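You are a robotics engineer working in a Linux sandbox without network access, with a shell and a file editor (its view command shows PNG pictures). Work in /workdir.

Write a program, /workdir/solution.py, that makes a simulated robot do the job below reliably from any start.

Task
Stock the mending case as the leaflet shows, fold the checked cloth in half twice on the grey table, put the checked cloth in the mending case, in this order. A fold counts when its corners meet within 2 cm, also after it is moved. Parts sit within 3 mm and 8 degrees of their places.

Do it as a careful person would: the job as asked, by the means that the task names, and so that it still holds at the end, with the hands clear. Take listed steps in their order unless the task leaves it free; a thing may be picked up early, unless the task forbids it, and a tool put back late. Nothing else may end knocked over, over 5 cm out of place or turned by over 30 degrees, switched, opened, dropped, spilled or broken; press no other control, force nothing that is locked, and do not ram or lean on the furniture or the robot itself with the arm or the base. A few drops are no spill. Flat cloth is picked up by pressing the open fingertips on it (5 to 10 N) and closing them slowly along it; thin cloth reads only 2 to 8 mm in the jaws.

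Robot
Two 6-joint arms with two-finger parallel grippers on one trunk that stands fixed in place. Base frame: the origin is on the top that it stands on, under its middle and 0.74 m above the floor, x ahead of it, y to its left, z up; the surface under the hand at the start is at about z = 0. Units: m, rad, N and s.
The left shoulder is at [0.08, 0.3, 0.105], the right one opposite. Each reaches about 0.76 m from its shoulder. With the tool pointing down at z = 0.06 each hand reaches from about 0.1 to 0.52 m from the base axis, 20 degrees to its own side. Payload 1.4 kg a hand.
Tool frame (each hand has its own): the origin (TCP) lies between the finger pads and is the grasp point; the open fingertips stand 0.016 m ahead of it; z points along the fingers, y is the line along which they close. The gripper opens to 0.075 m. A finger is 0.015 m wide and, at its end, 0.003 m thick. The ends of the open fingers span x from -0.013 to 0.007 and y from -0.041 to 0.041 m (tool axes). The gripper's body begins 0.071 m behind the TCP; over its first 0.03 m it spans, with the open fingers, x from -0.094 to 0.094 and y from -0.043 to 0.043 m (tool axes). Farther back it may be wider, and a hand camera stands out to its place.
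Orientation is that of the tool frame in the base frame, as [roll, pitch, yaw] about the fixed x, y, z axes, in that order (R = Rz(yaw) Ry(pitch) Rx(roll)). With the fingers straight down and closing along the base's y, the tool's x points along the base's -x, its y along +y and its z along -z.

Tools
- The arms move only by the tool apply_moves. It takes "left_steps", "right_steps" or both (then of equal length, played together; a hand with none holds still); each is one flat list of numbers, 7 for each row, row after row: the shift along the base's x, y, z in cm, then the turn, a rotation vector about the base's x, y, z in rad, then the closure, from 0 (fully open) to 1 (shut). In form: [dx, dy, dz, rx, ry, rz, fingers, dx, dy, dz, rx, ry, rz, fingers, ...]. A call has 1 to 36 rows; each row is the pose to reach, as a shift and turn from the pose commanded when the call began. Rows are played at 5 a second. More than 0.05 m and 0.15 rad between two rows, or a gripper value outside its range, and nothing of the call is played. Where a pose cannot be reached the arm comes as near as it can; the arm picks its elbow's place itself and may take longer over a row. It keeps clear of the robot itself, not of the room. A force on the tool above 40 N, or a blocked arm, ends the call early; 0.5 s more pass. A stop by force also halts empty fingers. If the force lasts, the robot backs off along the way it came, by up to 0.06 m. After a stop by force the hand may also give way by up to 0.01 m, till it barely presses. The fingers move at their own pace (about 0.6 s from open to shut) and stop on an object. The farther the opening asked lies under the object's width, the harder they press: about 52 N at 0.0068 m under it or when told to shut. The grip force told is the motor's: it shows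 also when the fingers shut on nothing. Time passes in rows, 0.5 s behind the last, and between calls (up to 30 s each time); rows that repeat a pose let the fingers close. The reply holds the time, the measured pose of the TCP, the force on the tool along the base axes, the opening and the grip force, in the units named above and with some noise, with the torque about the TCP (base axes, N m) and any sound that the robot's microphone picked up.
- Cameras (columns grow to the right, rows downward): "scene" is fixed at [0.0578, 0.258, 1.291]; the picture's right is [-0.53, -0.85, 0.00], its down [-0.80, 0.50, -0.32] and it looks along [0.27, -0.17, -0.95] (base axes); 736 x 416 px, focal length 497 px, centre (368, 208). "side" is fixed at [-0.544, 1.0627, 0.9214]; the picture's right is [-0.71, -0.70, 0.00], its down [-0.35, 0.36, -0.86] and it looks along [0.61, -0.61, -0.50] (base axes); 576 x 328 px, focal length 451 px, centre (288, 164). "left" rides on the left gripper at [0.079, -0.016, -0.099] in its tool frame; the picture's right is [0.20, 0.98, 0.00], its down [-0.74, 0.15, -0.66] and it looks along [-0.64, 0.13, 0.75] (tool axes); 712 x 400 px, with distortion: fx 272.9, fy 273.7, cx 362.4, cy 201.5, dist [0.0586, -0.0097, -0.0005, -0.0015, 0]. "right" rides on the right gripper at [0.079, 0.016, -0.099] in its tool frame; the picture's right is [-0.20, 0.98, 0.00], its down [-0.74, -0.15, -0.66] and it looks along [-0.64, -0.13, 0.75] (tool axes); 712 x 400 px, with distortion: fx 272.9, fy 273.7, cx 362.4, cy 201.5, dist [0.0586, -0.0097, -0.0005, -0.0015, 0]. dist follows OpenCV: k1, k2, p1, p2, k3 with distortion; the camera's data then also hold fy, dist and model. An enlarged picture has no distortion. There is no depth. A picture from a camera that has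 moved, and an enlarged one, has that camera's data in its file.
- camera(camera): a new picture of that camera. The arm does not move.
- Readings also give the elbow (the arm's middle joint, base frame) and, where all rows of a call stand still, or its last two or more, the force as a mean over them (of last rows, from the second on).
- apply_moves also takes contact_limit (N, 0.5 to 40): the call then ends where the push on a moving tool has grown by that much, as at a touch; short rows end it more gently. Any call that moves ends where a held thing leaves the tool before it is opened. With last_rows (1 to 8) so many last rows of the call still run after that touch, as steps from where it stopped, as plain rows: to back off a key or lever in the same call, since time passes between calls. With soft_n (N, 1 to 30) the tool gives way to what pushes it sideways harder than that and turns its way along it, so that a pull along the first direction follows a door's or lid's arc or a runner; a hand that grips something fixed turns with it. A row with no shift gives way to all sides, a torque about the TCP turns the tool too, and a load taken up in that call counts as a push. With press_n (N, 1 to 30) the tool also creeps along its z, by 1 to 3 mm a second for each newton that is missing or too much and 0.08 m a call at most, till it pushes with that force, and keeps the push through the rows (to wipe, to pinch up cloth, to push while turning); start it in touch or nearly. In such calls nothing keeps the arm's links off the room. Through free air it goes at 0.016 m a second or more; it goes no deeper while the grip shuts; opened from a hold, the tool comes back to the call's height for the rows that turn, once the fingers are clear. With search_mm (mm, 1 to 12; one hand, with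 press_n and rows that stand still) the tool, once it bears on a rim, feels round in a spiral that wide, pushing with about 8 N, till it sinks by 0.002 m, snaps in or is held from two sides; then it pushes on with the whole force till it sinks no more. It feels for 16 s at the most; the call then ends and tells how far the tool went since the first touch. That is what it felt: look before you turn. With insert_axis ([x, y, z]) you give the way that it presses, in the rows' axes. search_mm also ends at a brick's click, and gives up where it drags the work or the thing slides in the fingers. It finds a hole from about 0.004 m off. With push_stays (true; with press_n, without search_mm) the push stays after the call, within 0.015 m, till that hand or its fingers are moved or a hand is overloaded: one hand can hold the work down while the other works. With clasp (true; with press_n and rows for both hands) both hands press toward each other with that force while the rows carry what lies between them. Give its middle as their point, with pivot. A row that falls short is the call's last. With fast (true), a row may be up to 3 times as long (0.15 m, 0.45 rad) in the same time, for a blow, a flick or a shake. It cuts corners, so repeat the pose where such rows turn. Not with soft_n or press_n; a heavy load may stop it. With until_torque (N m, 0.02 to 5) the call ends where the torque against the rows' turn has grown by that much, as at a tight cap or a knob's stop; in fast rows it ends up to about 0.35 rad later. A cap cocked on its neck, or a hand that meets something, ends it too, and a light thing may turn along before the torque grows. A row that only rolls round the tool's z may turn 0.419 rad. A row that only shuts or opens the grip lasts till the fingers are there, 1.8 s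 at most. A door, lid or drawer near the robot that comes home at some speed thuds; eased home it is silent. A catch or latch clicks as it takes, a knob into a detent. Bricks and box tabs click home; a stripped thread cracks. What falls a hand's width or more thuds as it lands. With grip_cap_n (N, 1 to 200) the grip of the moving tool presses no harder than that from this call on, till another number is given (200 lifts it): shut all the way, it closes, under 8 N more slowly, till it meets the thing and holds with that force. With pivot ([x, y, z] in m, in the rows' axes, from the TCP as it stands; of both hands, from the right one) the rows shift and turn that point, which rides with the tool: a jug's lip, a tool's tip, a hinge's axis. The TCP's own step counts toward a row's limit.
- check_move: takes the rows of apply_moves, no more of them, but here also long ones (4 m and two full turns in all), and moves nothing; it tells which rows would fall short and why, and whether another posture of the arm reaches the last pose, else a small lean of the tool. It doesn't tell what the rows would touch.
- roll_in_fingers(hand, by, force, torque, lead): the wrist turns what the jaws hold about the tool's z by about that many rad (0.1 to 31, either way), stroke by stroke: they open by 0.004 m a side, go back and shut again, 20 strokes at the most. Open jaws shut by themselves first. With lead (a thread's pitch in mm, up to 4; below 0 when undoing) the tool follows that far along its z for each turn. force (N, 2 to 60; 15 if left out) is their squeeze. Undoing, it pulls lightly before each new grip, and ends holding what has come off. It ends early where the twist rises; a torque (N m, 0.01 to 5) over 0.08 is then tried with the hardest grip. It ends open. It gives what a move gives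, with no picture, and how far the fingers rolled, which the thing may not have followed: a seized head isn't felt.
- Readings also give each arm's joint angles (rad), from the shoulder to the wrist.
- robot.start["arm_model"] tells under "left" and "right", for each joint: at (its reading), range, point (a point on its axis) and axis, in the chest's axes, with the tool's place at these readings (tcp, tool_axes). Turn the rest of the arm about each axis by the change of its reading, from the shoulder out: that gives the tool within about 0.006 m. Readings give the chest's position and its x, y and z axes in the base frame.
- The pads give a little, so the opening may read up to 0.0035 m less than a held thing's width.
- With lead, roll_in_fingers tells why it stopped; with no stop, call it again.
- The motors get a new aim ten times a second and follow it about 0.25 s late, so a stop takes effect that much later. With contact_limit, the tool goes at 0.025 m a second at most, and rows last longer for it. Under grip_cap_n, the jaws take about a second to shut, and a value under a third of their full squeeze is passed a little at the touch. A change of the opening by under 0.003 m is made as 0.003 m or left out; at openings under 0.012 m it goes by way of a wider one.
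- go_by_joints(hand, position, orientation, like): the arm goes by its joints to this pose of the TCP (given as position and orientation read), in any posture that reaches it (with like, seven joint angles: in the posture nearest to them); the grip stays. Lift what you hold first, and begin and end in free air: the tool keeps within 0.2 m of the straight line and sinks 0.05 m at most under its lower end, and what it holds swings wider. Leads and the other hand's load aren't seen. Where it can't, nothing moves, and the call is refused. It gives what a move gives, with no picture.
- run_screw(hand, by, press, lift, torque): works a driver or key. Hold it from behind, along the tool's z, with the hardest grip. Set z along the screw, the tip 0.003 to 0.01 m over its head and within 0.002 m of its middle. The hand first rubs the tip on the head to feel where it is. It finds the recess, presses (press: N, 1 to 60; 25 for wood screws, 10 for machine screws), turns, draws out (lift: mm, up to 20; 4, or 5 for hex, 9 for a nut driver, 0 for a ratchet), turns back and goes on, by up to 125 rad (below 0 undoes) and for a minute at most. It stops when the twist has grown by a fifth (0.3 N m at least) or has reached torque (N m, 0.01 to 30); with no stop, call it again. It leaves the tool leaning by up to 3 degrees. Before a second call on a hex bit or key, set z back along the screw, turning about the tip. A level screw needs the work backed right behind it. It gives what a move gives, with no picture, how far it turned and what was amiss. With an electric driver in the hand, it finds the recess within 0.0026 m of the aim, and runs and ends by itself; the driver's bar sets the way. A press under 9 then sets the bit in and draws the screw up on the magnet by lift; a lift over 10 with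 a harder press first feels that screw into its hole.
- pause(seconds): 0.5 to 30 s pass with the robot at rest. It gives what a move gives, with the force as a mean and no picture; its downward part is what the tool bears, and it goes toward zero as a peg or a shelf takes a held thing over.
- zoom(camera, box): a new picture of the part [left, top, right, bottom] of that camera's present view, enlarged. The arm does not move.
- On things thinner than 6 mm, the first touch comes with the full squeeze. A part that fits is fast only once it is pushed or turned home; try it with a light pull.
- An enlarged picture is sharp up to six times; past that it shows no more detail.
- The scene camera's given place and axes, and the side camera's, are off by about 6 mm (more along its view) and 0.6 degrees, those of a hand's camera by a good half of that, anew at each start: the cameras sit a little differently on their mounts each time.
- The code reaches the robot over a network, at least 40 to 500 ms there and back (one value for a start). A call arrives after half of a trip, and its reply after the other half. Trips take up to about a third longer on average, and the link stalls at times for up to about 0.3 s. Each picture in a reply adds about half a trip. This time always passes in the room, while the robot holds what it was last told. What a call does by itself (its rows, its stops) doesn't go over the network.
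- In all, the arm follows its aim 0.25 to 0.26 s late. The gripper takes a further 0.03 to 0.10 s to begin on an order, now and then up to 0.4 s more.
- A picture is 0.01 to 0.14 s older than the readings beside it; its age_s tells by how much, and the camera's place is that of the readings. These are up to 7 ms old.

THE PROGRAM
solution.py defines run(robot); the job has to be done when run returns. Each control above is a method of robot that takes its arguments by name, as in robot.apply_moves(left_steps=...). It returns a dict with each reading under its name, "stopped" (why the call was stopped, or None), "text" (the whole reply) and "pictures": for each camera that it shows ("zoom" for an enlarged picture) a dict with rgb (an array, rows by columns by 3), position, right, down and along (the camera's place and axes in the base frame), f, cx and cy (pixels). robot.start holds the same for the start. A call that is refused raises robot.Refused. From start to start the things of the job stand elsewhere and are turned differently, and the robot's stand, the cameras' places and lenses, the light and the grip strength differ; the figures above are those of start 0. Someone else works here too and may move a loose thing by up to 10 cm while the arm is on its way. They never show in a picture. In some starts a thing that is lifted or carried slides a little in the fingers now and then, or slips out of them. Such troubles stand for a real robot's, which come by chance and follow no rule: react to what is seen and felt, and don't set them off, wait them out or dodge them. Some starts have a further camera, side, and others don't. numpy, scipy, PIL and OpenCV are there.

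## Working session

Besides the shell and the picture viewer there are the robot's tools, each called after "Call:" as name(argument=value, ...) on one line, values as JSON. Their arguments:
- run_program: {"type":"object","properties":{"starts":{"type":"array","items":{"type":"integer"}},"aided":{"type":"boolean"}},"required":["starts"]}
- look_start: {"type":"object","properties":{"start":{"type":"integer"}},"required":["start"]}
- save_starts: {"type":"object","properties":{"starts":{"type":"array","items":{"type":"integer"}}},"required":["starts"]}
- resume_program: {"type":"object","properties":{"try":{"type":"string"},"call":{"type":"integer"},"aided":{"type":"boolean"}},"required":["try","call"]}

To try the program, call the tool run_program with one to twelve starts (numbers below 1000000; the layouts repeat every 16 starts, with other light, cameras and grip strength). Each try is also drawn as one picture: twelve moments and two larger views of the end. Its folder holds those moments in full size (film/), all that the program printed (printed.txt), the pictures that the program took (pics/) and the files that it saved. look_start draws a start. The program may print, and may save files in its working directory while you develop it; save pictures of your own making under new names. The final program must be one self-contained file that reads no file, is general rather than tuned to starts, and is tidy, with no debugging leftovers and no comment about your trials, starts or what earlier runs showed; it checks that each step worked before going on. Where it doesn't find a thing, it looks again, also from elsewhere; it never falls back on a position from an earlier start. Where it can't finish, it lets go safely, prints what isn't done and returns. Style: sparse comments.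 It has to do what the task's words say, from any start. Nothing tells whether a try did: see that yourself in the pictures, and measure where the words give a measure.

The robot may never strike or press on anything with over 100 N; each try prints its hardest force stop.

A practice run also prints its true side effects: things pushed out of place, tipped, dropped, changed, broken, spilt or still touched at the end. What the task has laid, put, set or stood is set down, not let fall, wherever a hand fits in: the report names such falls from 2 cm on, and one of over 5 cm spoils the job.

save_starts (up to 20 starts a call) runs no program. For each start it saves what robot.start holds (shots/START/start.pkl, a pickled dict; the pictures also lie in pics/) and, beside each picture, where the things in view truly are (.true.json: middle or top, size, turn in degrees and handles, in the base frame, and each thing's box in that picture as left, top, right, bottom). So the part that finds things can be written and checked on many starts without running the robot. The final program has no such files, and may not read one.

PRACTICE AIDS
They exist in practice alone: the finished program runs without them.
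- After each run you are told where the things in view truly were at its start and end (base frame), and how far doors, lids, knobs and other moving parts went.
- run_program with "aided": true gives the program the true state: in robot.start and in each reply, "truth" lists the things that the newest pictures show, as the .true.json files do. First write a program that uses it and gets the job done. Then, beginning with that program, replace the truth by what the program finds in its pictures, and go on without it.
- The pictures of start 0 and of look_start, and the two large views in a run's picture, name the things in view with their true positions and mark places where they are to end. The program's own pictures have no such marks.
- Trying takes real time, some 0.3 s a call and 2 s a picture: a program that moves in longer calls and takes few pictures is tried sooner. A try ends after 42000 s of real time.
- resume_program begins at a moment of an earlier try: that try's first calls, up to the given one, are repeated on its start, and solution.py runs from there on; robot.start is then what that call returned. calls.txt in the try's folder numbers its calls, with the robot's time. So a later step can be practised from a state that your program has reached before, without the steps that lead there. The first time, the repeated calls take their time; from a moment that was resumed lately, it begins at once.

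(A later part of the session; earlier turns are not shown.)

```bash
cd /workdir && cat src/7_cloth.py
```

```text
# -------------------------------------------------------- seeing the cloth

CLOTH, LAYER = .333, .00105


def cloth_evidence(views, points, doubt=.2):
    """Above zero where the views show blue at the points, below zero where they show none."""
    points, evidence = points + 2 * LAYER * Z, 0
    for view in views:
        pixels, weight = view.project(points), view.eye[2] / ((points - view.eye) ** 2).sum(-1)
        evidence = evidence + weight * (lookup(view.blueness, pixels) - doubt) * view.shows(pixels)
    return evidence


class Sheet:
    """The rectangle round the cloth, and the share of it that the cloth fills."""

    def __init__(self, frame, size, filled=1.):
        self.frame, self.size, self.filled = frame, np.array(size), filled
    def __repr__(self): return f'sheet {np.round(place(self.frame)[:2] * 1000)} {heading(self.frame[:3, 0]):.2f} {np.round(self.size * 1000)} {self.filled:.2f}'  #D

    def points(self, spare=0.):
        return apply(self.frame, grid(*[np.linspace(-half, half, 12) for half in self.size / 2 + spare], [0]))

    def edges(self):
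        """For each edge: a frame in its middle with x inward, and the cloth's length and width from there."""
        return [(self.frame @ pose(0 * Z, rot(i * PI / 2 * Z)) @ pose(-self.size[i % 2] / 2 * X), *np.roll(self.size, i))
                for i in range(4)]

    def arc(self, drift, turn):
        """Closely spaced motions that drift and turn the cloth evenly; the drift turns along with the cloth."""
        middle = place(self.frame)
        shares = np.pad(np.linspace(0, 1, int((norm(drift) + .11 * abs(turn)) / .011) + 2), 2, 'edge')
        chords = (shares * np.sinc(shares * turn / 2 / PI))[:, None] * (rot(np.outer(shares * turn / 2, Z)) @ drift)
        return pose(middle + chords, rot(np.outer(shares * turn, Z))) @ pose(-middle)

    def tows(self, drift, turn):
        """Spots by which to tow the cloth so that friction turns it as asked, each with the drift that fits it."""
        middle = place(self.frame)
        rests, spots = (self.points(spare) - middle for spare in (-.01, -.035))
        drifts = drift + grid(span(.24, .01), span(.24, .01), [0])
        drags = unit(drifts[:, None] + turn * np.cross(Z, rests))
        force, moment = drags.mean(1), np.cross(rests, drags)[..., 2:].mean(1)
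        off_line = abs(force @ np.cross(Z, spots).T - moment) / (norm(force)[:, None] + 1e-6)
        misfit = norm(drifts - drift)[:, None] + 5 * off_line + .2 * abs(unit(force) @ spots.T - .04)
        return zip(misfit.min(0), middle + spots, drifts[misfit.argmin(0)])


def find_sheet(views, room):
    step = .0015
    along_x, along_y = span(TABLE_HALF[0], step), span(TABLE_HALF[1], step)
    points = apply(room.table, grid(along_x, along_y, [0])).reshape(len(along_x), -1, 3)
    blue = (cloth_evidence(views, points) > 0).astype(np.uint8)
    blue[blue > 0] = body_distance(points[blue > 0] + .01 * Z) > .01
    blue = cv2.morphologyEx(blue, cv2.MORPH_OPEN, np.ones((3, 3)))
    blue = cv2.morphologyEx(blue, cv2.MORPH_CLOSE, cv2.getStructuringElement(cv2.MORPH_ELLIPSE, (31, 31)))
    _, labels, stats, _ = cv2.connectedComponentsWithStats(blue)
    areas = np.r_[0, stats[1:, cv2.CC_STAT_AREA]] * step ** 2
    if areas.max() < .004:
        return None
    middle, size, degrees = cv2.minAreaRect(points[labels == areas.argmax(), :2].astype(np.float32))
    return Sheet(planar(np.array([*middle, np.radians(degrees)])), size, areas.max() / np.prod(size))


def find_corner(views, guess, along, across, reach=.03):
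    """The corner near the guess from which the cloth extends along and across; None if there is none."""
    for outside, inside, step, turns in ((reach + .02, reach + .04, .002, span(.24, .06)), (.032, .06, .0008, span(.15, .025))):
        steps = np.arange(-outside, inside, step)
        fits = []
        for turn in turns:
            axes = np.array([along, across]) @ rot(turn * Z).T
            evidence = cloth_evidence(views, guess + grid(steps, steps) @ axes, .08).reshape(len(steps), -1) * step ** 2
            sums = evidence[::-1, ::-1].cumsum(0).cumsum(1)[::-1, ::-1]
            offset = steps[[*np.unravel_index(sums.argmax(), sums.shape)]] - step / 2
            fits.append((sums.max() - evidence.clip(0).sum(), (evidence > 0).sum() * step ** 2, offset, axes))
        _, area, offset, (along, across) = max(fits, key=lambda fit: fit[0])
        if area < .0004 or offset.min() < .006 - outside:
            return None
        guess = guess + offset @ [along, across]
    return guess


# ----------------------------------------------------------------- folding

PINCH_FORCE, PIN_FORCE = 9, 3.5
T = dict(arc=((.028, .06), (.011, .032), (.009, .03)), shut=.001, hang=.34,  inset=.028, crease=6, deep=.033, sweep=.07, land=(-.019, -.019), side=.004, depth=.018, stretch=.002, step=.001, lateral=0., force=7, lead=.003, path=((.19, .045), (.12, .045), (.03, .032), (-.008, .016), (.006, .012), (.006, .012)))  #D


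def squeeze(rig, poses, opening):
    """Shut the fingers slowly while the hands take the poses given for each opening."""
    openings = np.r_[np.linspace(opening, .012, 10)[1:], np.full(8, T['shut'])]
    for _ in range(4):
        try:
            return rig.play({arm: ([posed(max(each, .01)) for each in openings], openings)
                             for arm, posed in poses.items()}, grip_cap_n=200)
        except Stopped as stop:
            # Cloth that gives way between the fingers is reported as a lost hold.
            if 'left the tool' not in str(stop):
                raise
            openings = openings[openings <= max(arm.gap for arm in poses)]


class Fold:
    """Both hands pinch up the far end of the cloth and bring it onto the other end."""

    def __init__(self, rig, sheet):
        self.rig, self.arms = rig, rig.arms
        edge, _, width = min(sheet.edges(), key=lambda each: each[0][0, 0])
        self.onward = edge[:3, 0]
        self.corners = {arm: place(edge) - width / 2 * self.inward(arm) for arm in self.arms}
        self.insets, self.splays = dict(zip(self.arms, self.INSETS)), dict(zip(self.arms, self.SPLAYS))

    def inward(self, arm):
        return np.cross(Z, self.onward) * (1 if arm is self.rig.left else -1)

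    def tool(self, arm, onward, height, tilt=0., opening=0.):
        """The pose with the rear fingertip at this place from the hand's corner; a tilt points the fingers back."""
        turn = rot(tilt * np.cross(Z, self.onward))
        matrix = turn @ hand_down(heading(self.inward(arm)), self.splays[arm])
        point = self.corners[arm] + self.insets[arm] * self.inward(arm) + onward * self.onward
        return at_tip(point + (height + .006 * abs(matrix[2, 0])) * Z + opening / 2 * turn @ self.onward, matrix)

    def go(self, *stops, arms=None, step=.012, opening=None):
        self.rig.carry({arm: [self.tool(arm, *stop) for stop in stops] for arm in arms or self.arms}, step, opening)

    def see_corners(self, arms, toward, reach=.03):
        overview = self.rig.look(np.vstack([corner + grid([-.1, .1], [-.1, .1], [0]) for corner in self.corners.values()]))
        for arm in arms:
            corner = find_corner([arm.look(), overview], self.corners[arm], toward * self.onward, self.inward(arm), reach)
            dev_corner(arm, corner)  #D
            if corner is None:
                raise Trouble('a corner of the cloth is not where it should be')
            self.corners[arm] = corner

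    def spacing(self):
        return norm(self.corners[self.rig.left] - self.corners[self.rig.right])

    def square_up(self, middle):
        spacing, self.onward = self.spacing() + T['stretch'], -X
        self.corners = {arm: middle - spacing / 2 * self.inward(arm) for arm in self.arms}

    def within_reach(self, most_splay):
        """Splay the hands as far as they need to reach their corners; returns whether that is enough."""
        for arm in self.arms:
            while not arm.reaches(np.array([self.tool(arm, 0, height) for height in (0, .02)]), .08).all():
                self.splays[arm] += .04
                if self.splays[arm] > most_splay:
                    return False
        return True

    def take_up(self):
        arms = self.arms
        for arm in arms:
            arm.set_opening(.04)
            arm.travel(*arm.leaning([shifted(self.tool(arm, .05, .05), -.07 * (self.LAYERS - 1) * self.inward(arm))]))
        for attempt in range(4):
            self.pinch(arms, attempt)
            dev('GAP', *[arm.gap * 1000 for arm in self.arms])  #D
            arms = [arm for arm in self.arms if arm.gap < (.6 + .7 * self.LAYERS) * LAYER]
            if not arms:
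                return
        raise Trouble('the fingers did not catch the cloth')

    def pinch(self, arms, attempt):
        """Gather the edge between one fingertip on the cloth and one that sweeps in from beside it."""
        depth = T['deep'] if self.LAYERS > 1 else .032
        opening = depth + .008 + .002 * attempt

        def tool(arm, height, gap):
            if self.LAYERS == 1:
                return self.tool(arm, depth - opening, height, -.03, gap)
            return self.tool(arm, depth, height, -.0022 / max(gap, .025), -gap)

        for arm in arms:
            arm.set_opening(opening)
        self.rig.carry({arm: [tool(arm, .04, opening)] for arm in arms})
        self.see_corners(arms, 1)
        for arm in arms:
            arm.settle(tool(arm, .002 + .005 * self.LAYERS, opening))
        self.rig.play({arm: ([arm.pressing(tool(arm, 0, opening), PINCH_FORCE * share) for share in (0, .3, .6, 1, 1)], None)
                       for arm in arms})
        dev_now(self.rig, 'pressed'); dev_look(arms)  #D
        squeeze(self.rig, {arm: lambda gap, arm=arm: arm.pressing(tool(arm, 0, gap), PINCH_FORCE) for arm in arms}, opening)
        dev_now(self.rig, 'shut'); dev_look(arms)  #D
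        self.rig.carry({arm: [shifted(arm.tool, height * Z) for height in (0, .012)] for arm in arms}, .006)

    def settle(self, *stop):
        for arm in self.arms:
            arm.settle(self.tool(arm, *stop), .008)

    def pin_and_open(self, onward, toward, opening):
        """Hold the cloth down with one finger while the other one opens, a little higher, onward or back."""
        openings = np.r_[0, 0, np.linspace(0, opening, 7)]
        forces = np.minimum(2 * np.arange(9), PIN_FORCE)
        self.rig.play({arm: ([arm.pressing(self.tool(arm, onward + min(toward, 0) * gap, 0, -T['sweep'] * toward, gap), force)
                              for gap, force in zip(openings, forces)], openings) for arm in self.arms})
        self.rig.carry({arm: [shifted(arm.tool, height * Z) for height in (.006, .05)] for arm in self.arms}, .008)
        dev_now(self.rig, 'open')  #D

    def stroke(self, onward, toward, length):
        self.go(*[(onward - .012, .05, -.08 * toward)] * 3, opening=0)
        self.go((onward - .012, .014, -.08 * toward), (onward, .008, -.08 * toward), step=.008)
        self.pin_and_open(onward, toward, length)

    def crease(self, insets):
        """Press the fold flat, spot by spot."""
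        self.go((.03, .05), (.12, .05))
        for pair in insets:
            self.insets = dict(zip(self.arms, pair))
            self.go((CLOTH / 2 - .013, .03), (CLOTH / 2 - .013, .028), opening=0)
            heights, forces = (.02, .012, .006, .002, .002, .002, .002, .012, .028), np.array([0, 0, .3, .6, 1, 1, 0, 0, 0]) * T['crease']
            ways = {arm: arm.leaning([self.tool(arm, CLOTH / 2 - .013, height) for height in heights]) for arm in self.arms}
            self.rig.play({arm: ([*map(arm.pressing, way, forces)], None) for arm, way in ways.items()})
            dev_now(self.rig, 'creased')  #D

    def leave(self):
        self.rig.carry({arm: [shifted(arm.goal, .02 * Z), shifted(arm.goal, .05 * Z - .06 * self.inward(arm))] for arm in self.arms})
        [arm.look() for arm in self.arms]  #D


class FirstFold(Fold):
    """The cloth is lifted and laid down turned over, so that the crease left by the pinch ends up lying flat."""
    LAYERS, INSETS, SPLAYS = 1, (.021, .021), (.15, .15)
    SHORT, SKEW, ALONG = .02, .015, .006

    def aim_at_other_end(self):
        """Take the corners of the lying end as the goal, as far as the spacing of the held ones allows."""
        (left, right), spacing = self.arms, self.spacing()
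        self.see_corners(self.arms, 1, .05)
        dev_held(self.arms); dev_now(self.rig, 'aimed')  #D
        self.corners[right] = self.corners[right] + self.SKEW * self.onward
        across = unit(self.corners[right] - self.corners[left])
        middle = (self.corners[left] + self.corners[right]) / 2 + self.ALONG * across
        self.onward = np.cross(across, Z)
        self.corners = {left: middle - spacing / 2 * across, right: middle + spacing / 2 * across}
        self.within_reach(.75)

    def make(self, beside):
        self.take_up()
        self.go((.02, .08, .1), (.02, .16, .4))
        self.square_up(beside + [.47, .19, 0])
        self.go((.01, .27, .8), (.01, T['hang'], 1.1), (.01, T['hang'], 1.1))
        dev_now(self.rig, 'hanging'); self.rig.look()  #D
        self.splays = dict(zip(self.arms, self.SPLAYS))
        self.go((.035, .31, 1), (.075, .28, .8), (.2, .16, .3))
        dev_now(self.rig, 'trailing'); dev_look(self.arms)  #D
        self.corners = {arm: corner + .045 * self.onward for arm, corner in self.corners.items()}
        self.go((.115, .12, .1), (.06, .06))
        short = self.SHORT
        self.aim_at_other_end()
        arc = [(short + back, height) for back, height in T['arc']]
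        self.go(arc[0], arc[1], arc[1])
        self.aim_at_other_end()
        self.go(arc[2], (short + .002, .012))
        self.settle(short, .007)
        dev_now(self.rig, 'down'); dev_look(self.arms)  #D
        gaps = np.array([.008, .02, .035, .05, .05])
        self.rig.play({arm: ([self.tool(arm, short - .85 * gap, .008, 0, gap) for gap in gaps], gaps) for arm in self.arms})
        dev_now(self.rig, 'wide'); dev_look(self.arms)  #D
        self.go((short - .044, .04, 0, .05), step=.008)
        dev_now(self.rig, 'open'); dev_look(self.arms)  #D
        self.go(*[(short - .007, .04)] * 2, opening=0)
        self.settle(short - .007, .022)
        self.rig.play({arm: ([arm.pressing(self.tool(arm, short - .014 + height / 3, height), force) for height, force in
                              ((.016, 0), (.012, 1), (.008, 2), (.004, 3), (.002, 4), (.002, 4), (.002, 0), (.01, 0))], None) for arm in self.arms})
        dev_now(self.rig, 'flat')  #D
        if T['crease']: self.crease([(inset, .145 - inset) for inset in (.09, .125, .055, .02)])
        self.leave()
        return Sheet(pose(np.mean([*self.corners.values()], 0) - CLOTH / 4 * X), [CLOTH / 2, CLOTH])


class SecondFold(Fold):
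    """The far end is turned over onto the near one. The right hand has the corners, the left one the first fold."""
    LAYERS, INSETS, SPLAYS = 2, (.028, .028), (.6, .55)

    def see_corners(self, arms, toward, reach=.03):
        """The raised first fold looks nearer than it is, so its corner is put at the known width."""
        super().see_corners(arms, toward, reach)
        left, right = self.arms
        if left in arms:
            width = (self.corners[left] - self.corners[right]) @ self.inward(right)
            dev('NOTE width', width * 1000)  #D
            self.corners[left] = self.corners[left] + (CLOTH / 2 - width) * self.inward(right)

    def make(self, beside):
        self.insets[self.rig.right] = T['inset']  #D
        self.take_up()
        self.go((.05, .08))
        self.square_up(beside + [.28, .16, 0])
        self.splays = dict(zip(self.arms, (.68, .44)))
        self.go((-.14, .17, .3), (-.18, .17, .5), (-.09, .12, .3), (-.06, .05, .3))
        before = dict(self.corners)
        self.see_corners([self.rig.right], -1, .05)
        dev_held(self.arms); dev('aim', (self.corners[self.rig.right] - before[self.rig.right]) * 1000)  #D
        turn = rot(-(self.corners[self.rig.right] - before[self.rig.right])[1] / CLOTH * Z)
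        self.onward = turn @ self.onward
        self.corners = {arm: self.corners[self.rig.right] + turn @ (before[arm] - before[self.rig.right])
                        + land * self.onward + T['side'] * Y for arm, land in zip(self.arms, T['land'])}
        self.go((-.025, .04, .3), (-.004, .016, .35))
        self.settle(0, .01, .35)
        dev_now(self.rig, 'down')  #D
        self.stroke_open()
        self.leave()
        return Sheet(pose(np.mean([*self.corners.values()], 0) + (CLOTH / 4 - .02) * X), [CLOTH / 2, CLOTH / 2])

    def stroke_open(self):
        """Let go of the pinched ridge, which now lies folded back, and stroke it flat."""
        gaps = np.array([.008, .016, .026, .036, .036])
        self.rig.play({arm: ([self.tool(arm, 0, .01, .35, gap) for gap in gaps], gaps) for arm in self.arms})
        dev_now(self.rig, 'wide'); [arm.look() for arm in self.arms]  #D
        self.go((0, .032, .1, .036), (0, .05, 0, .036), step=.006)
        dev_now(self.rig, 'open'); [arm.look() for arm in self.arms]  #D
        for inset in (.026, .012):
            self.insets[self.rig.right] = inset
            self.stroke(-.016, 1, .06)


class Folder:
    """Folds the cloth and lays it in the case."""

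    def __init__(self, rig):
        self.rig, self.room, self.sheet = rig, rig.room, None
        self.tray = self.room.case @ pose(TRAY_MIDDLE, rot(PI / 2 * Z))
        self.beside = max(self.tray[1, 3] + .15, .55 * self.tray[1, 3] + .08) * Y

    def survey(self):
        """See all of the cloth, with a hand camera too where the scene camera's sight is blocked."""
        rig = self.rig
        area = self.sheet.points(.04) if self.sheet else self.room.free_spots(.05)
        views = []
        for attempt in range(5):
            if attempt < 2:
                for arm in rig.arms:
                    arm.stand_aside(area)
                views = [rig.look(area + .3 * (area - area.mean(0)))]
            else:
                views += self.look_closer(area[cloth_evidence(views, area) == 0] if self.sheet else area)
            self.sheet = find_sheet(views, self.room)
            area = self.sheet.points(.015) if self.sheet else self.room.free_spots(.05)
            if self.sheet and (cloth_evidence(views, area) == 0).mean() <= .02 * attempt:
                dev_cloth(self.sheet)  #D
                return self.sheet
        raise Trouble('the cloth was not found')

    def look_closer(self, points):
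        for arm in sorted(self.rig.arms, key=lambda arm: norm(points.mean(0) - place(arm.root))):
            tools = arm.viewpoints(points.mean(0), (.24, .42), 1500, .025)
            tools = tools[tools[:, 2, 3] > .1]
            with suppress(Trouble):
                arm.go_to_any(tools[np.argsort(.01 * arm.effort(tools) - arm.sees(tools, points).mean(1))])
                return [arm.look()]
        return []

    def slides(self, goal, turn):
        """Fingertip spots, drift and turn of slides toward the goal, best first. An open cloth needs both hands."""
        rig, sheet, middle = self.rig, self.sheet, place(self.sheet.frame)
        long = sheet.size > .75 * CLOTH
        across = Y if long.all() else sheet.frame[:3, long.argmax()] * np.sign(sheet.frame[1, long.argmax()])
        choices = []
        for part in (turn, .75 * turn, turn / 2, 0):
            drift, left_over = rot(-part / 2 * Z) @ (goal - middle) / np.sinc(part / 2 / PI), .12 * abs(turn - part)
            if long.any():
                choices += [(left_over + abs(ahead), dict(zip(rig.arms, middle + ahead * X + np.outer([.12, -.12], across))),
                             drift, part) for ahead in (0, -.03, .03)]
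            if not long.all():
                choices += [(left_over + misfit + .01 * norm(spot - place(arm.root)), {arm: spot}, fitting, part)
                            for misfit, spot, fitting in sheet.tows(drift, part) for arm in rig.arms]
        return [choice[1:] for choice in sorted(choices, key=lambda choice: choice[0])]

    def plan_slides(self, goal, turn):
        """The cloth's motions and the hands' ways for the slides that there is room for."""
        def room_round(points):
            return np.minimum(self.room.distance(points), body_distance(points)).min()

        def ways_for(arm, points, turns):
            for twist in (0, .5, -.5, 1, -1):
                yaws = heading(arm.outward(points.mean(0))) + turns - turns.mean() + twist
                way = np.array(arm.leaning(at_tip(points, hand_down(yaws))))
                if arm.clearance(shifted(way, .01 * Z), 0, alone=True).min() > .012:
                    yield way

        def apart(ways):
            joints = [backward(arm.root, way) for arm, way in zip(self.rig.arms, ways)]
            return min(self.rig.left.apart(*joints).min(), .04) if ways[1:] else .04

        area = self.sheet.points() + .005 * Z
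        for spots, drift, part in self.slides(goal, turn):
            motions = self.sheet.arc(drift, part)
            tracks = {arm: apply(motions, [spot])[:, 0] for arm, spot in spots.items()}
            if any(abs(norm(flat(track - place(arm.root))) - .39).max() > .2 for arm, track in tracks.items()):
                continue
            if room_round(apply(motions, area)) < min(room_round(area) - .005, .005):
                continue
            ways = max(product(*(ways_for(arm, track, heading(motions[:, :3, 0])) for arm, track in tracks.items())),
                       key=apart, default=None)
            if ways and apart(ways) > .02:
                yield motions, dict(zip(spots, ways))

    def slide(self, goal, turn):
        """Slide the cloth along an arc under the fingertips. Returns the turn that was made."""
        rig = self.rig
        for motions, ways in islice(self.plan_slides(goal, turn), 6):
            with suppress(Trouble):
                for arm in rig.arms:
                    if arm not in ways:
                        arm.stand_aside(apply(motions[::4], self.sheet.points(.05)).reshape(-1, 3))
                for arm, way in ways.items():
                    arm.set_opening(0)
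                    arm.travel(arm.raised(way[0], .05))
                if rig.allows({arm: [*way, arm.raised(way[-1], .06)] for arm, way in ways.items()}):
                    break
        else:
            raise Trouble('there is no room to slide the cloth')
        rig.carry({arm: [shifted(way[0], .01 * Z)] for arm, way in ways.items()})
        rig.play({arm: ([arm.pressing(tool, min(2 * row, 3)) for row, tool in enumerate(way)], None)
                  for arm, way in ways.items()})
        rig.carry({arm: [shifted(way[-1], .05 * Z)] for arm, way in ways.items()})
        self.sheet.frame = motions[-1] @ self.sheet.frame
        dev('slide', goal, turn, *[arm.side for arm in ways], *[tip(w[[0, -1]])[:, :2].round(2).ravel() for w in ways.values()], 'expect', self.sheet)  #D
        return heading(motions[-1, :3, 0])

    def arrange(self, goal, side, facing, play=.016):
        """Bring the cloth to the goal, with the edge that now faces side facing the given way."""
        for attempt in range(5):
            side = -min(self.sheet.edges(), key=lambda each: each[0][:3, 0] @ side)[0][:3, 0]
            turn = np.arctan2(np.cross(side, facing)[2], side @ facing)
            if max(.13 * abs(turn), norm(place(self.sheet.frame) - goal)) < play + .004 * attempt:
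                return
            side = rot(.8 * self.slide(goal, turn) * Z) @ side
            self.survey()
        raise Trouble('the cloth does not slide')

    def fold(self, kind):
        if kind is FirstFold:
            self.arrange(self.beside + [.3, .16, 0], X, X)
        else:
            self.arrange(self.beside + [.28, .125, 0], Y, X)
        fold = kind(self.rig, self.sheet)
        if not fold.within_reach(.75):
            raise Trouble('the cloth is out of reach')
        dev('splays', *fold.splays.values()); save_state(self, self.rig, f'ready{kind.LAYERS}')  #D
        self.sheet = fold.make(self.beside)
        self.survey()

    def stow(self):
        """Draw the folded cloth over the case's side wall by its closed edge."""
        rig, arm, tray = self.rig, self.rig.right, self.tray
        rig.left.stand_aside(grid(np.linspace(.1, .55, 8), np.linspace(-.4, .2, 12), [0]))
        edge, length, width = max(self.sheet.edges(), key=lambda each: each[0][:3, 0] @ tray[:3, 0])
        opening, depth = T['depth'] + .015, T['depth']

        def tool(frame, inward, height, gap=.01):
            """The pose with the inner fingertip at this place and the outer one a cloth's thickness lower."""
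            turn = rot(-T['step'] / (gap + .003) * Y)
            tools = frame @ at_tip([inward, T['lateral'], height] - gap / 2 * turn @ X, turn @ hand_down(-PI / 2, np.arange(0, .8, .02)))
            return tools[arm.reaches(tools, .08).argmax()]

        arm.set_opening(opening)
        arm.travel(tool(edge, depth, .05, opening))
        arm.settle(tool(edge, depth, .02, opening))
        arm.follow([arm.pressing(tool(edge, depth, height, opening), force)
                    for height, force in ((.014, 0), (.008, 0), (.004, 2), (.004, 5), (.004, T['force']), (.004, T['force']))])
        arm.look(); dev_cloth('beside'); dev('tip', apply(inverse(edge), tip(arm.tool)) * 1000)  #D
        squeeze(rig, {arm: lambda gap: arm.pressing(tool(edge, depth + min(.5 * (opening - gap), T['lead']), .004, gap), T['force'])}, opening)
        arm.look(); dev_cloth('shut'); dev('GAP', arm.gap * 1000, apply(inverse(edge), tip(arm.tool)) * 1000)  #D
        for stop in [tool(edge, depth - .005, .04), *(tool(tray, inward + depth - length / 2, height) for inward, height in T['path'])]:
            rig.carry({arm: [stop]}); rig.call('camera', camera='scene'); dev_cloth('way')
        arm.look(); dev_cloth('laid'); dev('GAP', arm.gap * 1000)  #D
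        arm.follow([shifted(arm.goal, [0, gap / 2, gap / 4]) for gap in (.012, .02, .03)], [.012, .02, .03])
        arm.withdraw()
        self.sheet = Sheet(tray, [length, width])
```

```bash
cd /workdir && cat src/1_geometry.py src/3_room.py src/5_robot.py
```

```text
"""Stock the mending case, fold the checked cloth twice and lay it in the case."""
from contextlib import suppress
from functools import cached_property, partial
from itertools import islice, product

import cv2
import numpy as np
from scipy.optimize import least_squares, linear_sum_assignment
from scipy.spatial.transform import Rotation, Slerp

PI = np.pi
X, Y, Z = np.eye(3)


class Trouble(Exception):
    """A step did not work."""


class Stopped(Trouble):
    """The robot broke off a move."""


# ---------------------------------------------------------------- geometry

def norm(v):
    return np.linalg.norm(v, axis=-1)


def unit(v):
    return v / np.maximum(norm(v), 1e-9)[..., None]


def rot(vector):
    return Rotation.from_rotvec(vector).as_matrix()


def rotvec(matrix):
    return Rotation.from_matrix(matrix[..., :3, :3]).as_rotvec()


def pose(position, matrix=np.eye(3)):
    position = np.asarray(position, float)
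    frame = np.zeros(np.broadcast_shapes(position.shape[:-1], matrix.shape[:-2]) + (4, 4))
    frame[..., :3, :3], frame[..., :3, 3], frame[..., 3, 3] = matrix[..., :3, :3], position, 1
    return frame


def place(frame):
    return frame[..., :3, 3]


def apply(frame, points):
    points = np.asarray(points, float)
    if frame.ndim == 2:
        return points @ frame[:3, :3].T + place(frame)
    return points @ frame[:, :3, :3].swapaxes(1, 2) + place(frame)[:, None]


def inverse(frame):
    return np.linalg.inv(frame)


def shifted(frame, by):
    return pose(by) @ frame


def backed(tools, distance):
    return tools @ pose(-distance * Z)


def nudged(frame, change):
    return pose(place(frame) + change[:3], rot(change[3:6]) @ frame[:3, :3])


def flat(v):
    return v * [1, 1, 0]


def heading(v):
    return np.arctan2(v[..., 1], v[..., 0])


def grid(*axes):
    return np.stack(np.meshgrid(*axes, indexing='ij'), -1).reshape(-1, len(axes)).astype(float)


def span(reach, step):
    return np.arange(-round(reach / step), round(reach / step) + 1) * step


def line(start, end, step=.02, turn=.1, rows=1):
    """Poses on the straight way from start (left out) to end."""
    change = np.r_[place(end) - place(start), rotvec(end @ inverse(start))]
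    rows = int(np.ceil(max(norm(change[:3]) / step, norm(change[3:]) / turn, rows)))
    return [nudged(start, change * (i + 1) / rows) for i in range(rows)]


# -------------------------------------------------------------- kinematics

ROOTS = {'left': pose([.06, .3, .105]), 'right': pose([.06, -.3, .105])}
DOWN = np.diag([-1., 1., -1.])
WRIST = np.array([-.044, 0, -.1663])
CAMERA = pose([.078, .017, -.0997], rot([-.5154, -.632, 1.6906]))
TIP = .016
OPEN = .075
LOWER = np.array([-2.583, -1.536, -1.536, -3.107, -1.536, -2.059])
UPPER = np.array([2.583, 2.059, 1.483, -.035, 1.536, 2.059])


def hand_down(yaw, lean=0.):
    """Fingers down, camera looking along yaw; a positive lean points them ahead."""
    return rot(np.multiply.outer(yaw, Z)) @ rot(-np.multiply.outer(lean, Y)) @ DOWN


def tip(tools):
    return place(tools) + TIP * tools[..., :3, 2]


def at_tip(points, matrices):
    return backed(pose(points, matrices), TIP)


def swung(tool, turns):
    """The tool turned about its fingertips."""
    return at_tip(tip(tool), rot(turns) @ tool[:3, :3])


def links(root, joints):
    """Frames of upper arm, forearm, wrist and tool for rows of joint angles."""
    def turn(i, axis):
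        return rot(np.multiply.outer(joints[..., i], axis))
    upper = root @ pose(0 * Z, turn(0, Z)) @ pose([.02, 0, 0], turn(1, Y))
    fore = upper @ pose([0, 0, .264], turn(2, Y))
    wrist = fore @ pose([.245, 0, .06], turn(3, Y))
    tool = wrist @ pose([0, 0, -.074], turn(4, -X) @ turn(5, -Z) @ DOWN) @ pose(-WRIST)
    return upper, fore, wrist, tool


def forward(root, joints):
    return links(root, joints)[3]


def backward(root, tool):
    """Joint angles for tool poses; NaN where the arm is too short."""
    tool = inverse(root) @ tool
    wrist = place(tool) + tool[..., :3, :3] @ WRIST
    swing = heading(wrist)
    rest = rot(-np.multiply.outer(swing, Z)) @ tool[..., :3, :3] @ DOWN
    pitch = np.arctan2(rest[..., 0, 2], rest[..., 2, 2])
    bend = np.arcsin(np.clip(rest[..., 1, 2], -1, 1))
    roll = -np.arctan2(rest[..., 1, 0], rest[..., 1, 1])
    out = norm(flat(wrist)) - .02 + .074 * np.sin(pitch)
    up = wrist[..., 2] + .074 * np.cos(pitch)
    fore = np.hypot(.245, .06)
    cosine = (out ** 2 + up ** 2 - .264 ** 2 - fore ** 2) / (2 * .264 * fore)
    fold = np.where(abs(cosine) < 1, np.arccos(np.clip(cosine, -1, 1)), np.nan)
    shoulder = np.arctan2(out, up) - np.arctan2(fore * np.sin(fold), .264 + fore * np.cos(fold))
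    elbow = fold - np.arctan2(.245, .06)
    return np.stack([swing, shoulder, elbow, pitch - shoulder - elbow, bend, roll], -1)


def sag(joints):
    """How far the joints give under the arm's weight, unseen by the motors."""
    upper, fore, hand = np.cumsum(joints[..., 1:4], -1).T
    wrist = -1.42 * np.sin(hand)
    elbow = wrist + 1.28 * np.sin(fore) + 4.38 * np.cos(fore)
    return np.array([elbow + 7.44 * np.sin(upper), elbow, wrist]).T * [.0008, .0008, .009] @ np.eye(6)[1:4]


def in_range(joints, margin=.015):
    bent = joints[..., 2] > -1.15 + 2 * margin
    return ((joints > LOWER + margin) & (joints < UPPER - margin)).all(-1) & bent


def finger_thickness(z):
    return np.interp(z, [-.055, -.014, TIP], [.028, .007, .003])


FINGER = np.array([[.007, -.066], [.007, TIP], [-.005, TIP], [-.049, -.027], [-.097, -.049],
                   [-.097, -.066]])


def finger_balls(gap):
    """Balls (x, y, z, radius) along the rims of both fingers, in the tool frame."""
    rim = np.vstack([np.linspace(a, b, int(norm(b - a) / .007) + 1, endpoint=False)
                     for a, b in zip(FINGER[:-1], FINGER[1:])])
    inset = np.c_[np.clip(rim[:, 0], -.094, .0055), np.minimum(rim[:, 1], TIP - .0015)]
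    return np.array([[x, side * (gap / 2 + y), z, .0015] for x, z in inset for side in (1, -1)
                     for y in (.0015, finger_thickness(z) - .0015)])


HAND_BALLS = np.vstack([
    grid(np.linspace(-.083, -.005, 4), np.linspace(-.038, .038, 4), [-.079], [.015]),
    grid([-.044], [0], [-.11, -.14, -.166], [.036]),
    grid(np.linspace(0, .065, 6), [.013], [-.112], [.008]),
    [[.091, .019, -.111, .019]]])
LINK_BALLS = (grid([0], [0], np.linspace(0, .264, 9), [.042]),
              np.linspace([0, 0, .03, .05], [.245, 0, .06, .04], 7),
              np.array([[.045, 0, -.074, .042], [.07, 0, -.074, .032], [.035, 0, -.03, .035]]))


# --------------------------------------------------------------- obstacles

def box_distance(points, low, high):
    beyond = np.maximum(np.subtract(low, points), points - high)
    return norm(np.maximum(beyond, 0)) + np.minimum(beyond.max(-1), 0)


def rod_distance(points, foot, axis, radius, length):
    along = (points - foot) @ axis
    aside = np.sqrt(np.maximum(((points - foot) ** 2).sum(-1) - along ** 2, 0)) - radius
    beyond = np.maximum(-along, along - length)
    return (np.hypot(np.maximum(aside, 0), np.maximum(beyond, 0))
            + np.minimum(np.maximum(aside, beyond), 0))


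def body_distance(points):
    """Distance to the robot's fixed parts."""
    near = [rod_distance(points, np.array([-.015, 0, 0]), Z, .05, .1),
            rod_distance(points, np.array([-.015, 0, .05]), unit(Z - .15 * X), .04, .9)]
    near += [box_distance(points - flat(place(root)), [-.036, -.1, 0], [.036, .1, .075]) for root in ROOTS.values()]
    return np.min(near, 0)


def self_clearance(side, joints, balls):
    """Room between a hand and the robot's body, its own shoulder and its upper arm."""
    frames = links(ROOTS[side], joints)
    shoulder = ROOTS[side] @ pose(0 * Z, rot(np.outer(joints[:, 0], Z)))
    points = [apply(frame, balls[:, :3]) for frame in
              (frames[3], inverse(shoulder) @ frames[3], inverse(frames[0]) @ frames[3])]
    near = [body_distance(points[0]),
            box_distance(points[1], [-.04, -.03, -.03], [.06, .03, .027]),
            box_distance(points[2], [-.044, -.026, -.03], [.044, .026, .264])]
    return (np.min(near, 0) - balls[:, 3]).min(-1)


def case_distance(points):
    """Distance to the case, for points in its frame."""
    mirrored = np.stack([points[..., 0], abs(points[..., 1]), points[..., 2]], -1)
    boxes = [([CASE_FRONT, -1, 0], [TRAY_FRONT, CASE_SIDE, BOARD]),
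             ([TRAY_FRONT, -1, 0], [CASE_BACK, CASE_SIDE, TRAY_FLOOR]),
             ([TRAY_FRONT, -1, 0], [TRAY_FRONT + WALL, CASE_SIDE, WALL_TOP]),
             ([CASE_BACK - WALL, -1, 0], [CASE_BACK, CASE_SIDE, WALL_TOP]),
             ([TRAY_FRONT, CASE_SIDE - WALL, 0], [CASE_BACK, CASE_SIDE, WALL_TOP])]
    radii = {'needle tube': .0115, 'thimble': .007, **dict.fromkeys(THREADS, .003)}
    return np.min([box_distance(mirrored, *box) for box in boxes]
                  + [rod_distance(points, flat(np.array(SEATS[name][:3])), Z, radius, SEATS[name][2])
                     for name, radius in radii.items()], 0)


TABLE_HALF = np.array([.4, .6, 0])
LEAFLET = np.array([[0, .21, 0], [0, -.21, 0], [.098, -.21, .285], [.098, .21, .285]])


def best_fitting(merit, *stages):
    """Grid search for x, y and yaw, each stage round the best of the one before."""
    best = np.zeros(3)
    for axes in stages:
        states = best + grid(*axes)
        merits = np.concatenate([merit(planar(some)) for some in np.array_split(states, 20)])
        best = states[merits.argmax()]
    return planar(best), merits.max()


def find_table(view):
    points, tangents = border(rectangle(-TABLE_HALF[0], TABLE_HALF[0], TABLE_HALF[1], 0), 50)

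    def merit(frames):
        agreement, shown = alignment(view, apply(frames, points), tangents)
        return (agreement * shown).mean(1)
    return best_fitting(merit, (np.arange(.15, .4, .005), span(.26, .005), [0]),
                        (span(.006, .002), span(.006, .002), span(.015, .005)))


def find_leaflet(view):
    points, tangents = border(LEAFLET, 14)
    inward = unit(np.cross(np.cross(tangents, LEAFLET.mean(0) - points), tangents))
    light = np.log(view.soft.mean(2) + 10)
    drawings = grid([.3], np.linspace(-.17, .17, 9), np.linspace(.04, .2, 5))
    drawings[:, 0] = drawings[:, 2] * LEAFLET[2, 0] / LEAFLET[2, 2]

    def merit(frames):
        inner, outer = (view.project(apply(frames, points + k * inward)) for k in (.004, -.008))
        step = np.clip((lookup(light, inner) - lookup(light, outer)) / .2, -1, 1)
        drawn = lookup(view.colour('wood') * view.free, view.project(apply(frames, drawings))).mean(1)
        return (step * view.shows(outer)).mean(1) + np.minimum(drawn, .25)
    return best_fitting(merit, (np.arange(.4, .7, .007), span(.6, .012), span(.3, .04)),
                        (span(.008, .002), span(.012, .002), span(.04, .01)))


class Room:
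    """What stands where, as far as it has been seen."""

    def __init__(self):
        self.table = self.leaflet = self.case = None
        self.parts = []

    def on_table(self, points, margin=0.):
        return (abs(apply(inverse(self.table), points)) < TABLE_HALF - margin)[..., :2].all(-1)

    def far_distance(self, points):
        """Distance to the leaflet and to the walls that may stand behind and beside the table."""
        local = apply(inverse(self.table), points)
        walls = np.minimum(TABLE_HALF[0] - local[..., 0], TABLE_HALF[1] + .04 - abs(local[..., 1]))
        if self.leaflet is None:
            return walls
        local = apply(inverse(self.leaflet), points)
        slope = unit(LEAFLET[2] - LEAFLET[1])
        local[..., 0] = local[..., 0] * slope[2] - local[..., 2] * slope[0]
        return np.minimum(walls, box_distance(local, [0, -.21, -1], [.15, .21, .29]))

    def distance(self, points, without=None):
        near = self.far_distance(points)
        low = points[..., 2] < .12
        things = [part.distance(points[low]) for part in self.parts if part is not without]
        if self.case is not None:
            things.append(case_distance(apply(inverse(self.case), points[low])))
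        near[low] = np.min([near[low]] + things, 0)
        return near

    def in_sight(self, part, eyes):
        """From which places nothing stands before the part."""
        rays = part.middle + unit(eyes - part.middle)[:, None] * np.arange(.02, .16, .01)[:, None]
        return np.minimum(self.distance(rays, part), body_distance(rays)).min(1) > .008

    def free_spots(self, step):
        spots = apply(self.table, grid(span(TABLE_HALF[0], step), span(TABLE_HALF[1], step), [0]))
        near = [self.far_distance(spots), body_distance(spots), case_distance(apply(inverse(self.case), spots))]
        return spots[np.min(near, 0) > .002]


# --------------------------------------------------------------- the robot

PLAY = np.array([.003, .0015, .0015, .005, .005, .005])
STIFFNESS = np.array([80, 80, 80, 10, 10, 10])
QUIVER = np.array([.004, .012, -.011, .011, .005, 0])
BULK = np.array([[-.005, 0, -.012, .045], [-.04, 0, -.065, .065], [-.044, 0, -.13, .04],
                 [.03, 0, -.11, .025], [.088, 0, -.11, .035]])


def picture_frame(picture):
    axes = np.array([picture['right'], picture['down'], picture['along']]).T
    return pose(picture['position'], Rotation.from_matrix(axes).as_matrix())


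def screened(points, eye, centres, radii):
    """Which points lie behind any of the balls."""
    along = unit(points - eye) @ (centres - eye).T
    aside = norm(centres - eye) ** 2 - along ** 2
    return ((aside < radii ** 2) & (along > 0) & (along < norm(points - eye)[:, None])).any(1)


class Camera:
    def __init__(self, rig, name):
        self.rig, self.name = rig, name
        picture = rig.call('camera', camera=name)['pictures'][name]
        self.frame, self.size = picture_frame(picture), np.array(picture['rgb'].shape[1::-1])
        self.focal, self.centre = picture['f'], np.array([picture['cx'], picture['cy']])
        self.cast = tint(grey_of(picture['rgb'])) - TABLE_TINT

    def pixels(self, local):
        return self.centre + self.focal * local[..., :2] / np.maximum(local[..., 2:], .005)

    def take(self, frame, screens, points=None):
        """A view of the points, or of all that the camera sees, and the frame given with it."""
        middle = half = self.size / 2
        if points is not None:
            pixels = np.clip(self.pixels(apply(inverse(frame), points)), 0, self.size)
            half = half * max((np.ptp(pixels, axis=0) / self.size).max(), 1 / 6)
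            middle = np.clip((pixels.min(0) + pixels.max(0)) / 2, half, self.size - half)
        box = np.r_[middle - half, middle + half].round().astype(int).tolist()
        picture = self.rig.call('zoom', camera=self.name, box=box)['pictures']['zoom']
        view = View(picture['rgb'], picture['f'], (picture['cx'], picture['cy']), frame, self.cast, screens)
        return view, picture_frame(picture)


class Arm:
    """One arm. Poses are true ones; only aim, the commanded pose, is in the motors' terms."""
< truncated lines 379-497 >
...l[2, 3], 0)) for tool in (start, end)), end]
        ends = backward(self.root, np.array([start, end]))
        for spread in np.linspace(.1, .7, 120):
            first, last = forward(self.root, ends + self.rig.random.normal(0, spread, (2, 6)) * [1, 1, 1, 1, .3, 1])
            yield [start, self.raised(first, .04), self.raised(last, .04), end]

    def travel(self, end, margin=.014):
        """Go to a pose through free air."""
        start = self.tool
        at_ends = np.maximum(self.clearance([start, end], held=self.held), [-.06, -.01]) - .002
        for stops in self.ways(start, end):
            if (self.clearance(stops[1:], held=self.held) < min(0, *at_ends)).any():
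                continue
            way = self.sweep(stops)
            gone = np.r_[0, np.cumsum(norm(np.diff(place(way), axis=0)))]
            needed = np.minimum(margin, np.minimum(at_ends[0] + .15 * gone, at_ends[1] + .15 * (gone[-1] - gone)))
            if (self.clearance(way, held=self.held) >= needed)[gone > .004].all() and self.rig.allows({self: paced(way)}):
                return self.follow(paced(way))
        raise Trouble(f'the {self.side} arm has no free way')

    def steps(self, aims, openings):
        turns = rotvec(aims @ inverse(self.aim))
        for last, turn in zip(turns, turns[1:]):
            if norm(turn - last) > PI:
                turn -= 2 * PI * unit(turn)
        rows = np.c_[100 * (place(aims) - place(self.aim)), turns, np.clip(1 - openings / OPEN, 0, 1)]
        return {f'{self.side}_steps': rows.ravel().tolist()}

    def follow(self, tools, openings=None, **options):
        return self.rig.play({self: (tools, openings)}, **options)

    def glide(self, end, step=.015, **options):
        return self.follow(line(self.goal, end, step) + [end], **options)

    def withdraw(self, distance=.055):
        """Draw the hand back along its fingers, or lift it where that is out of reach."""
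        end = backed(self.goal, distance)
        self.glide(end if self.reaches(end, 0) else self.raised(self.goal, distance), .01)

    def quiver(self, tools, strengths):
        """Follow the poses with a small shake of all joints, which cancels their friction."""
        shake = np.outer(strengths * (-1) ** np.arange(len(tools)), QUIVER)
        self.follow([*forward(self.root, backward(self.root, np.array(tools)) + shake), tools[-1], tools[-1]])

    def settle(self, end, step=.015):
        way = line(self.goal, end, step)
        self.quiver(way + [end] * 8, np.r_[np.zeros(len(way)), np.linspace(1.9, .5, 8)])

    def pressing(self, tool, force):
        """The pose to command so that the soft joints press the fingertips down with this force."""
        joints = backward(self.root, tool)
        levers = (tip(forward(self.root, joints + 1e-4 * np.eye(6))) - tip(tool))[:, 2] / 1e-4
        return forward(self.root, joints - force * levers / STIFFNESS)

    def leaning(self, tools):
        """The poses, smoothly leant outward about the fingertips where they are out of reach."""
        leans, rows = np.arange(0, 1.2, .03), np.arange(len(tools))
        axes = np.cross(self.outward(tip(np.array(tools))), Z)
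        needed = np.array([leans[self.reaches(swung(tool, np.outer(leans, axis)), .04).argmax()]
                           for tool, axis in zip(tools, axes)])
        needed = (needed - .05 * abs(rows[:, None] - rows)).max(1)
        return [swung(tool, lean * axis) for tool, lean, axis in zip(tools, needed, axes)]

    def set_opening(self, opening, rows=2, **options):
        start = min(self.gap, OPEN) if self.opening < self.gap - .002 else self.opening
        openings = np.r_[np.linspace(start, opening, rows + 1)[1:], opening, opening]
        return self.follow([self.goal] * len(openings), openings, **options)

    def retake_aim(self):
        """Command the present pose anew: pressing and stops leave the commanded one uncertain."""
        self.aim = self.read_pose
        with suppress(Trouble):
            self.rig.call('go_by_joints', hand=self.side, position=self.read('position').tolist(),
                          orientation=self.read('orientation').tolist(), like=self.read('joint angles').tolist())

    def viewpoints(self, target, distances, count=400, margin=.02):
        """Free tool poses from which the camera has the target in front of the fingers."""
        draw = self.rig.random.uniform
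        yaw = heading(self.outward(target)) + draw(-1.9, 1.9, count) * draw(.2, 1, count)
        tilts = rot(draw(-.4, .4, (count, 3)) * [1, 1, 0])
        matrices = tilts @ hand_down(yaw, draw(-.35, .35, count))
        sight = place(self.mount) + np.outer(draw(*distances, count), self.mount[:3, :3] @ unit(Z - .33 * Y))
        tools = pose(target - (matrices @ sight[..., None])[..., 0], matrices)
        return tools[self.clearance(tools, held=self.held) > margin]

    def sees(self, tools, points):
        """Which points the camera has in view, beside the fingers, at each tool pose."""
        shares = self.camera.pixels(apply(inverse(tools @ self.mount), points)) / self.camera.size
        across, down = abs(shares[..., 0] - .5), shares[..., 1]
        return (across < .45) & (down > .06) & (down < .38 + across)

    def effort(self, tools):
        return abs(backward(self.root, tools) - self.joints) @ [1, 1, .7, .5, .5, .3]

    def go_to_any(self, tools):
        for tool in tools[:8]:
            with suppress(Trouble):
                return self.travel(tool)
        raise Trouble(f'the {self.side} arm cannot get there')

    def stand_aside(self, points):
        """Leave the scene camera's sight of the points, and the room above them."""
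        joints = np.array([[swing, *posture, 0, 0] for swing in span(1.8, .15) for posture in
                           ((-.5, .15, -.6), (-.9, .35, -.45), (-.3, -.3, -.7), (.1, .1, -.9))])
        tools = np.concatenate([[self.tool], forward(self.root, joints)])
        tools = tools[self.clearance(tools, held=self.held) > .03]
        eyes = place(self.rig.scene.frame), points.mean(0) + 9 * Z
        hidden = [sum(screened(points, eye, centres, radii + spare).mean() for eye, spare in zip(eyes, (.015, .08)))
                  for centres, radii in map(self.bulk, backward(self.root, tools))]
        tools = tools[np.argsort(np.array(hidden) + .002 * self.effort(tools))]
        if len(tools) and self.effort(tools[0]) > .01:
            self.go_to_any(tools)

    def calibrate(self, sightings):
        """Fit joint offsets, camera mount and root to pairs of joint readings and camera frames."""
        readings, cameras = map(np.array, zip(*sightings))
        doubt = np.r_[[.04] * 6, [.004] * 3, [.006] * 3, .02, .02, .005, .012, .012, 1e-4]

        def model(unknown):
            return unknown[:6], nudged(self.given_mount, unknown[6:12]), nudged(ROOTS[self.side], unknown[12:])

        def misses(shares):
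            offsets, mount, root = model(shares * doubt)
            miss = backward(root, cameras @ inverse(mount)) - readings - offsets - sag(readings + offsets)
            miss = np.nan_to_num(miss / PLAY, nan=50)
            return np.r_[(miss / (1 + (norm(miss)[:, None] / 6) ** 2) ** .4).ravel(), shares]
        fit = least_squares(misses, np.zeros(18))
        self.offsets, self.mount, self.root = model(fit.x * doubt)
        dev('calibrated', self.side, fit.x * doubt * 1000, 'rms', np.sqrt((fit.fun[:-18].reshape(-1, 6) ** 2).mean(0)) * PLAY * 1000, level=1 if len(sightings) > 8 else 2)  #D


def paced(way, step=.035, turn=.12):
    """Rows along closely spaced poses, slow at both ends."""
    strides = np.maximum(norm(np.diff(place(way), axis=0)) / step, norm(rotvec(way[1:] @ inverse(way[:-1]))) / turn)
    gone = np.r_[0, np.cumsum(strides + 1e-9)]
    count = int(gone[-1]) + 4
    speeds = np.minimum(np.minimum(np.arange(count) + 1, count - np.arange(count)), 4)
    marks = np.interp(np.cumsum(speeds) / speeds.sum() * gone[-1], gone, np.arange(len(way)))
    places = np.array([np.interp(marks, np.arange(len(way)), axis) for axis in place(way).T]).T
    turns = Slerp(np.arange(len(way)), Rotation.from_matrix(way[:, :3, :3]))(marks)
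    return [*pose(places, turns.as_matrix()), way[-1]]


class Rig:
    """The robot with its arms and cameras."""

    def __init__(self, robot):
        self.robot, self.reading, self.room = robot, robot.start, Room()
        self.random = np.random.default_rng(0)
        self.scene = Camera(self, 'scene')
        self.left, self.right = self.arms = Arm(self, 'left'), Arm(self, 'right')

    def call(self, control, **arguments):
        try:
            reply = getattr(self.robot, control)(**arguments)
        except self.robot.Refused as refusal:
            dev('REFUSED', control, str(refusal))  #D
            raise Trouble(f'the robot refused {control}: {refusal}') from None
        if 'right_position' in reply:
            self.reading = reply
            for arm in self.arms:
                arm.take_reading()
        note_call(self, control, arguments, reply)  #D
        return reply

    def allows(self, ways):
        """Whether the robot's own check passes the hands' lists of poses."""
        steps = {}
        for arm, tools in ways.items():
            tools = np.array(tools)[np.unique(np.linspace(0, len(tools) - 1, 30).astype(int))]
            steps.update(arm.steps(arm.aim_for(tools), np.full(len(tools), arm.opening)))
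        text = self.call('check_move', **steps)['text']
        dev('check', text[:200], level=2 if 'fall short' in text else 3)  #D
        return 'fall short' not in text

    def play(self, plans, **options):
        """Play poses and openings, given for each arm that moves. Returns whether a touch ended them."""
        rows = {}
        for arm, (tools, openings) in plans.items():
            if np.isnan(backward(arm.root, np.array(tools))).any():
                raise Trouble(f'the {arm.side} arm is too short')
            dev_room(arm, tools)  #D
            rows[arm] = arm.aim_for(tools), np.broadcast_to(arm.opening if openings is None else openings, len(tools))
        count = len(tools)
        for some in np.array_split(np.arange(count), -(-count // 24)):
            steps = {}
            for arm, (aims, openings) in rows.items():
                steps.update(arm.steps(aims[some], openings[some]))
            reply = self.call('apply_moves', **steps, **options)
            short = 'out of reach' in reply['text']
            for arm, (aims, openings) in rows.items():
                arm.aim, arm.opening = aims[some[-1]], openings[some[-1]]
                if reply['stopped'] or short and norm(place(arm.aim) - place(arm.read_pose)) > .015:
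                    arm.aim = arm.read_pose
                    if 'contact_limit' not in options:
                        raise Stopped(reply['stopped'] or f'the {arm.side} arm fell short')
            if reply['stopped']:
                return True
        return False

    def carry(self, ways, step=.012, opening=None):
        """Move the hands in step through their lists of poses."""
        rows = {arm: [arm.goal] for arm in ways}
        for stops in zip(*ways.values()):
            count = max(len(line(rows[arm][-1], stop, step, .07)) for arm, stop in zip(ways, stops))
            for arm, stop in zip(ways, stops):
                rows[arm] += line(rows[arm][-1], stop, 1, PI, count)
        self.play({arm: (arm.leaning(tools[1:] + tools[-1:]), opening) for arm, tools in rows.items()})

    def look(self, points=None):
        """A view from the scene camera with the arms masked out."""
        screens = [ring(centre, radius, 10)[0] for arm in self.arms for centres, radii in [arm.bulk(arm.joints)]
                   for centre, radius in zip(apply(inverse(self.scene.frame), centres), radii)]
        view, _ = self.scene.take(self.scene.frame, screens, points)
        keep(view, self.scene)  #D
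        return view


def varied(arm, tools, seen):
    """The tool poses, first those whose posture differs most from the postures seen."""
    joints = backward(arm.root, tools)
    novelty = np.min([norm((joints - old) * [1.5, 1.5, 1, 1, 1.5, .45]) for old in seen], 0)
    return tools[np.argsort(.12 * arm.effort(tools) - novelty)]


def calibrate_on_case(arm, centre):
    """Calibrate an arm on views of the case, taken from all over the area round centre."""
    case, draw = arm.room.case, arm.rig.random.uniform
    board = apply(case, grid([0, .06], [-.1, 0, .1], [BOARD]))
    sightings, postures = [], []
    arm.set_opening(.015)
    for _ in range(22):
        places = centre + draw([-.15, -.18, .125 if len(sightings) < 3 else .105], [.15, .18, .19], (2500, 3))
        yaws = heading(board.mean(0) + .1 * arm.outward(centre) - places) + draw(-2, 2, 2500)
        tools = pose(places, rot(draw(-.4, .4, (2500, 3)) * [1, 1, 0]) @ hand_down(yaws, draw(-.3, .7, 2500)))
        tools = tools[arm.sees(tools, board).all(1)]
        tools = tools[arm.clearance(tools) > .035]
        arm.go_to_any(varied(arm, tools, postures) if postures else tools[np.argsort(arm.effort(tools))])
        postures.append(arm.joints)
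        view = arm.look(apply(case, rectangle(-.05, .3, .14, 0)) if len(sightings) > 2 else None)
        camera = fit_case(view, spot_case(view, case) if len(sightings) < 5 else case, .008)
        if camera is not None:
            sightings.append((arm.read_joints(), case @ camera))
            arm.calibrate(sightings)
        if len(sightings) == 11:
            break
    if len(sightings) < 5:
        raise Trouble(f'the {arm.side} hand does not see the case well enough')


def learn_room(rig):
    """Find table, leaflet and case, and calibrate the scene camera and both arms on the case."""
    room = rig.room

    def find_furniture(view):
        (room.table, _), (leaflet, merit) = find_table(view), find_leaflet(view)
        room.leaflet = leaflet if merit > .35 else None
        dev('table', place(room.table), 'leaflet', place(leaflet), merit)  #D

    find_furniture(rig.look())
    for sideways in (-.25, 0, -.45, .25):
        area = grid(np.linspace(.18, .55, 8), sideways + span(.24, .04), [0])
        for arm in rig.arms:
            arm.stand_aside(area)
        overview = rig.look()
        room.case = find_case(overview)
        if room.case is not None:
            break
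    else:
        raise Trouble('the mending case was not found')
    from_scene = fit_case(rig.look(apply(room.case, rectangle(-.05, .32, .14, 0))), room.case, .006)
    if from_scene is not None:
        seen = rig.scene.frame @ inverse(from_scene)
        room.case = pose(place(room.case), rot(heading(seen[:3, 0]) * Z))
        overview.frame = rig.scene.frame = room.case @ from_scene
    find_furniture(overview)
    calibrate_on_case(rig.left, apply(room.case, [.06, .34, 0]))
    rig.left.stand_aside(grid(np.linspace(.1, .55, 8), np.linspace(-.4, .35, 12), [0]))
    calibrate_on_case(rig.right, apply(room.case, [.07, -.05, 0]))
```

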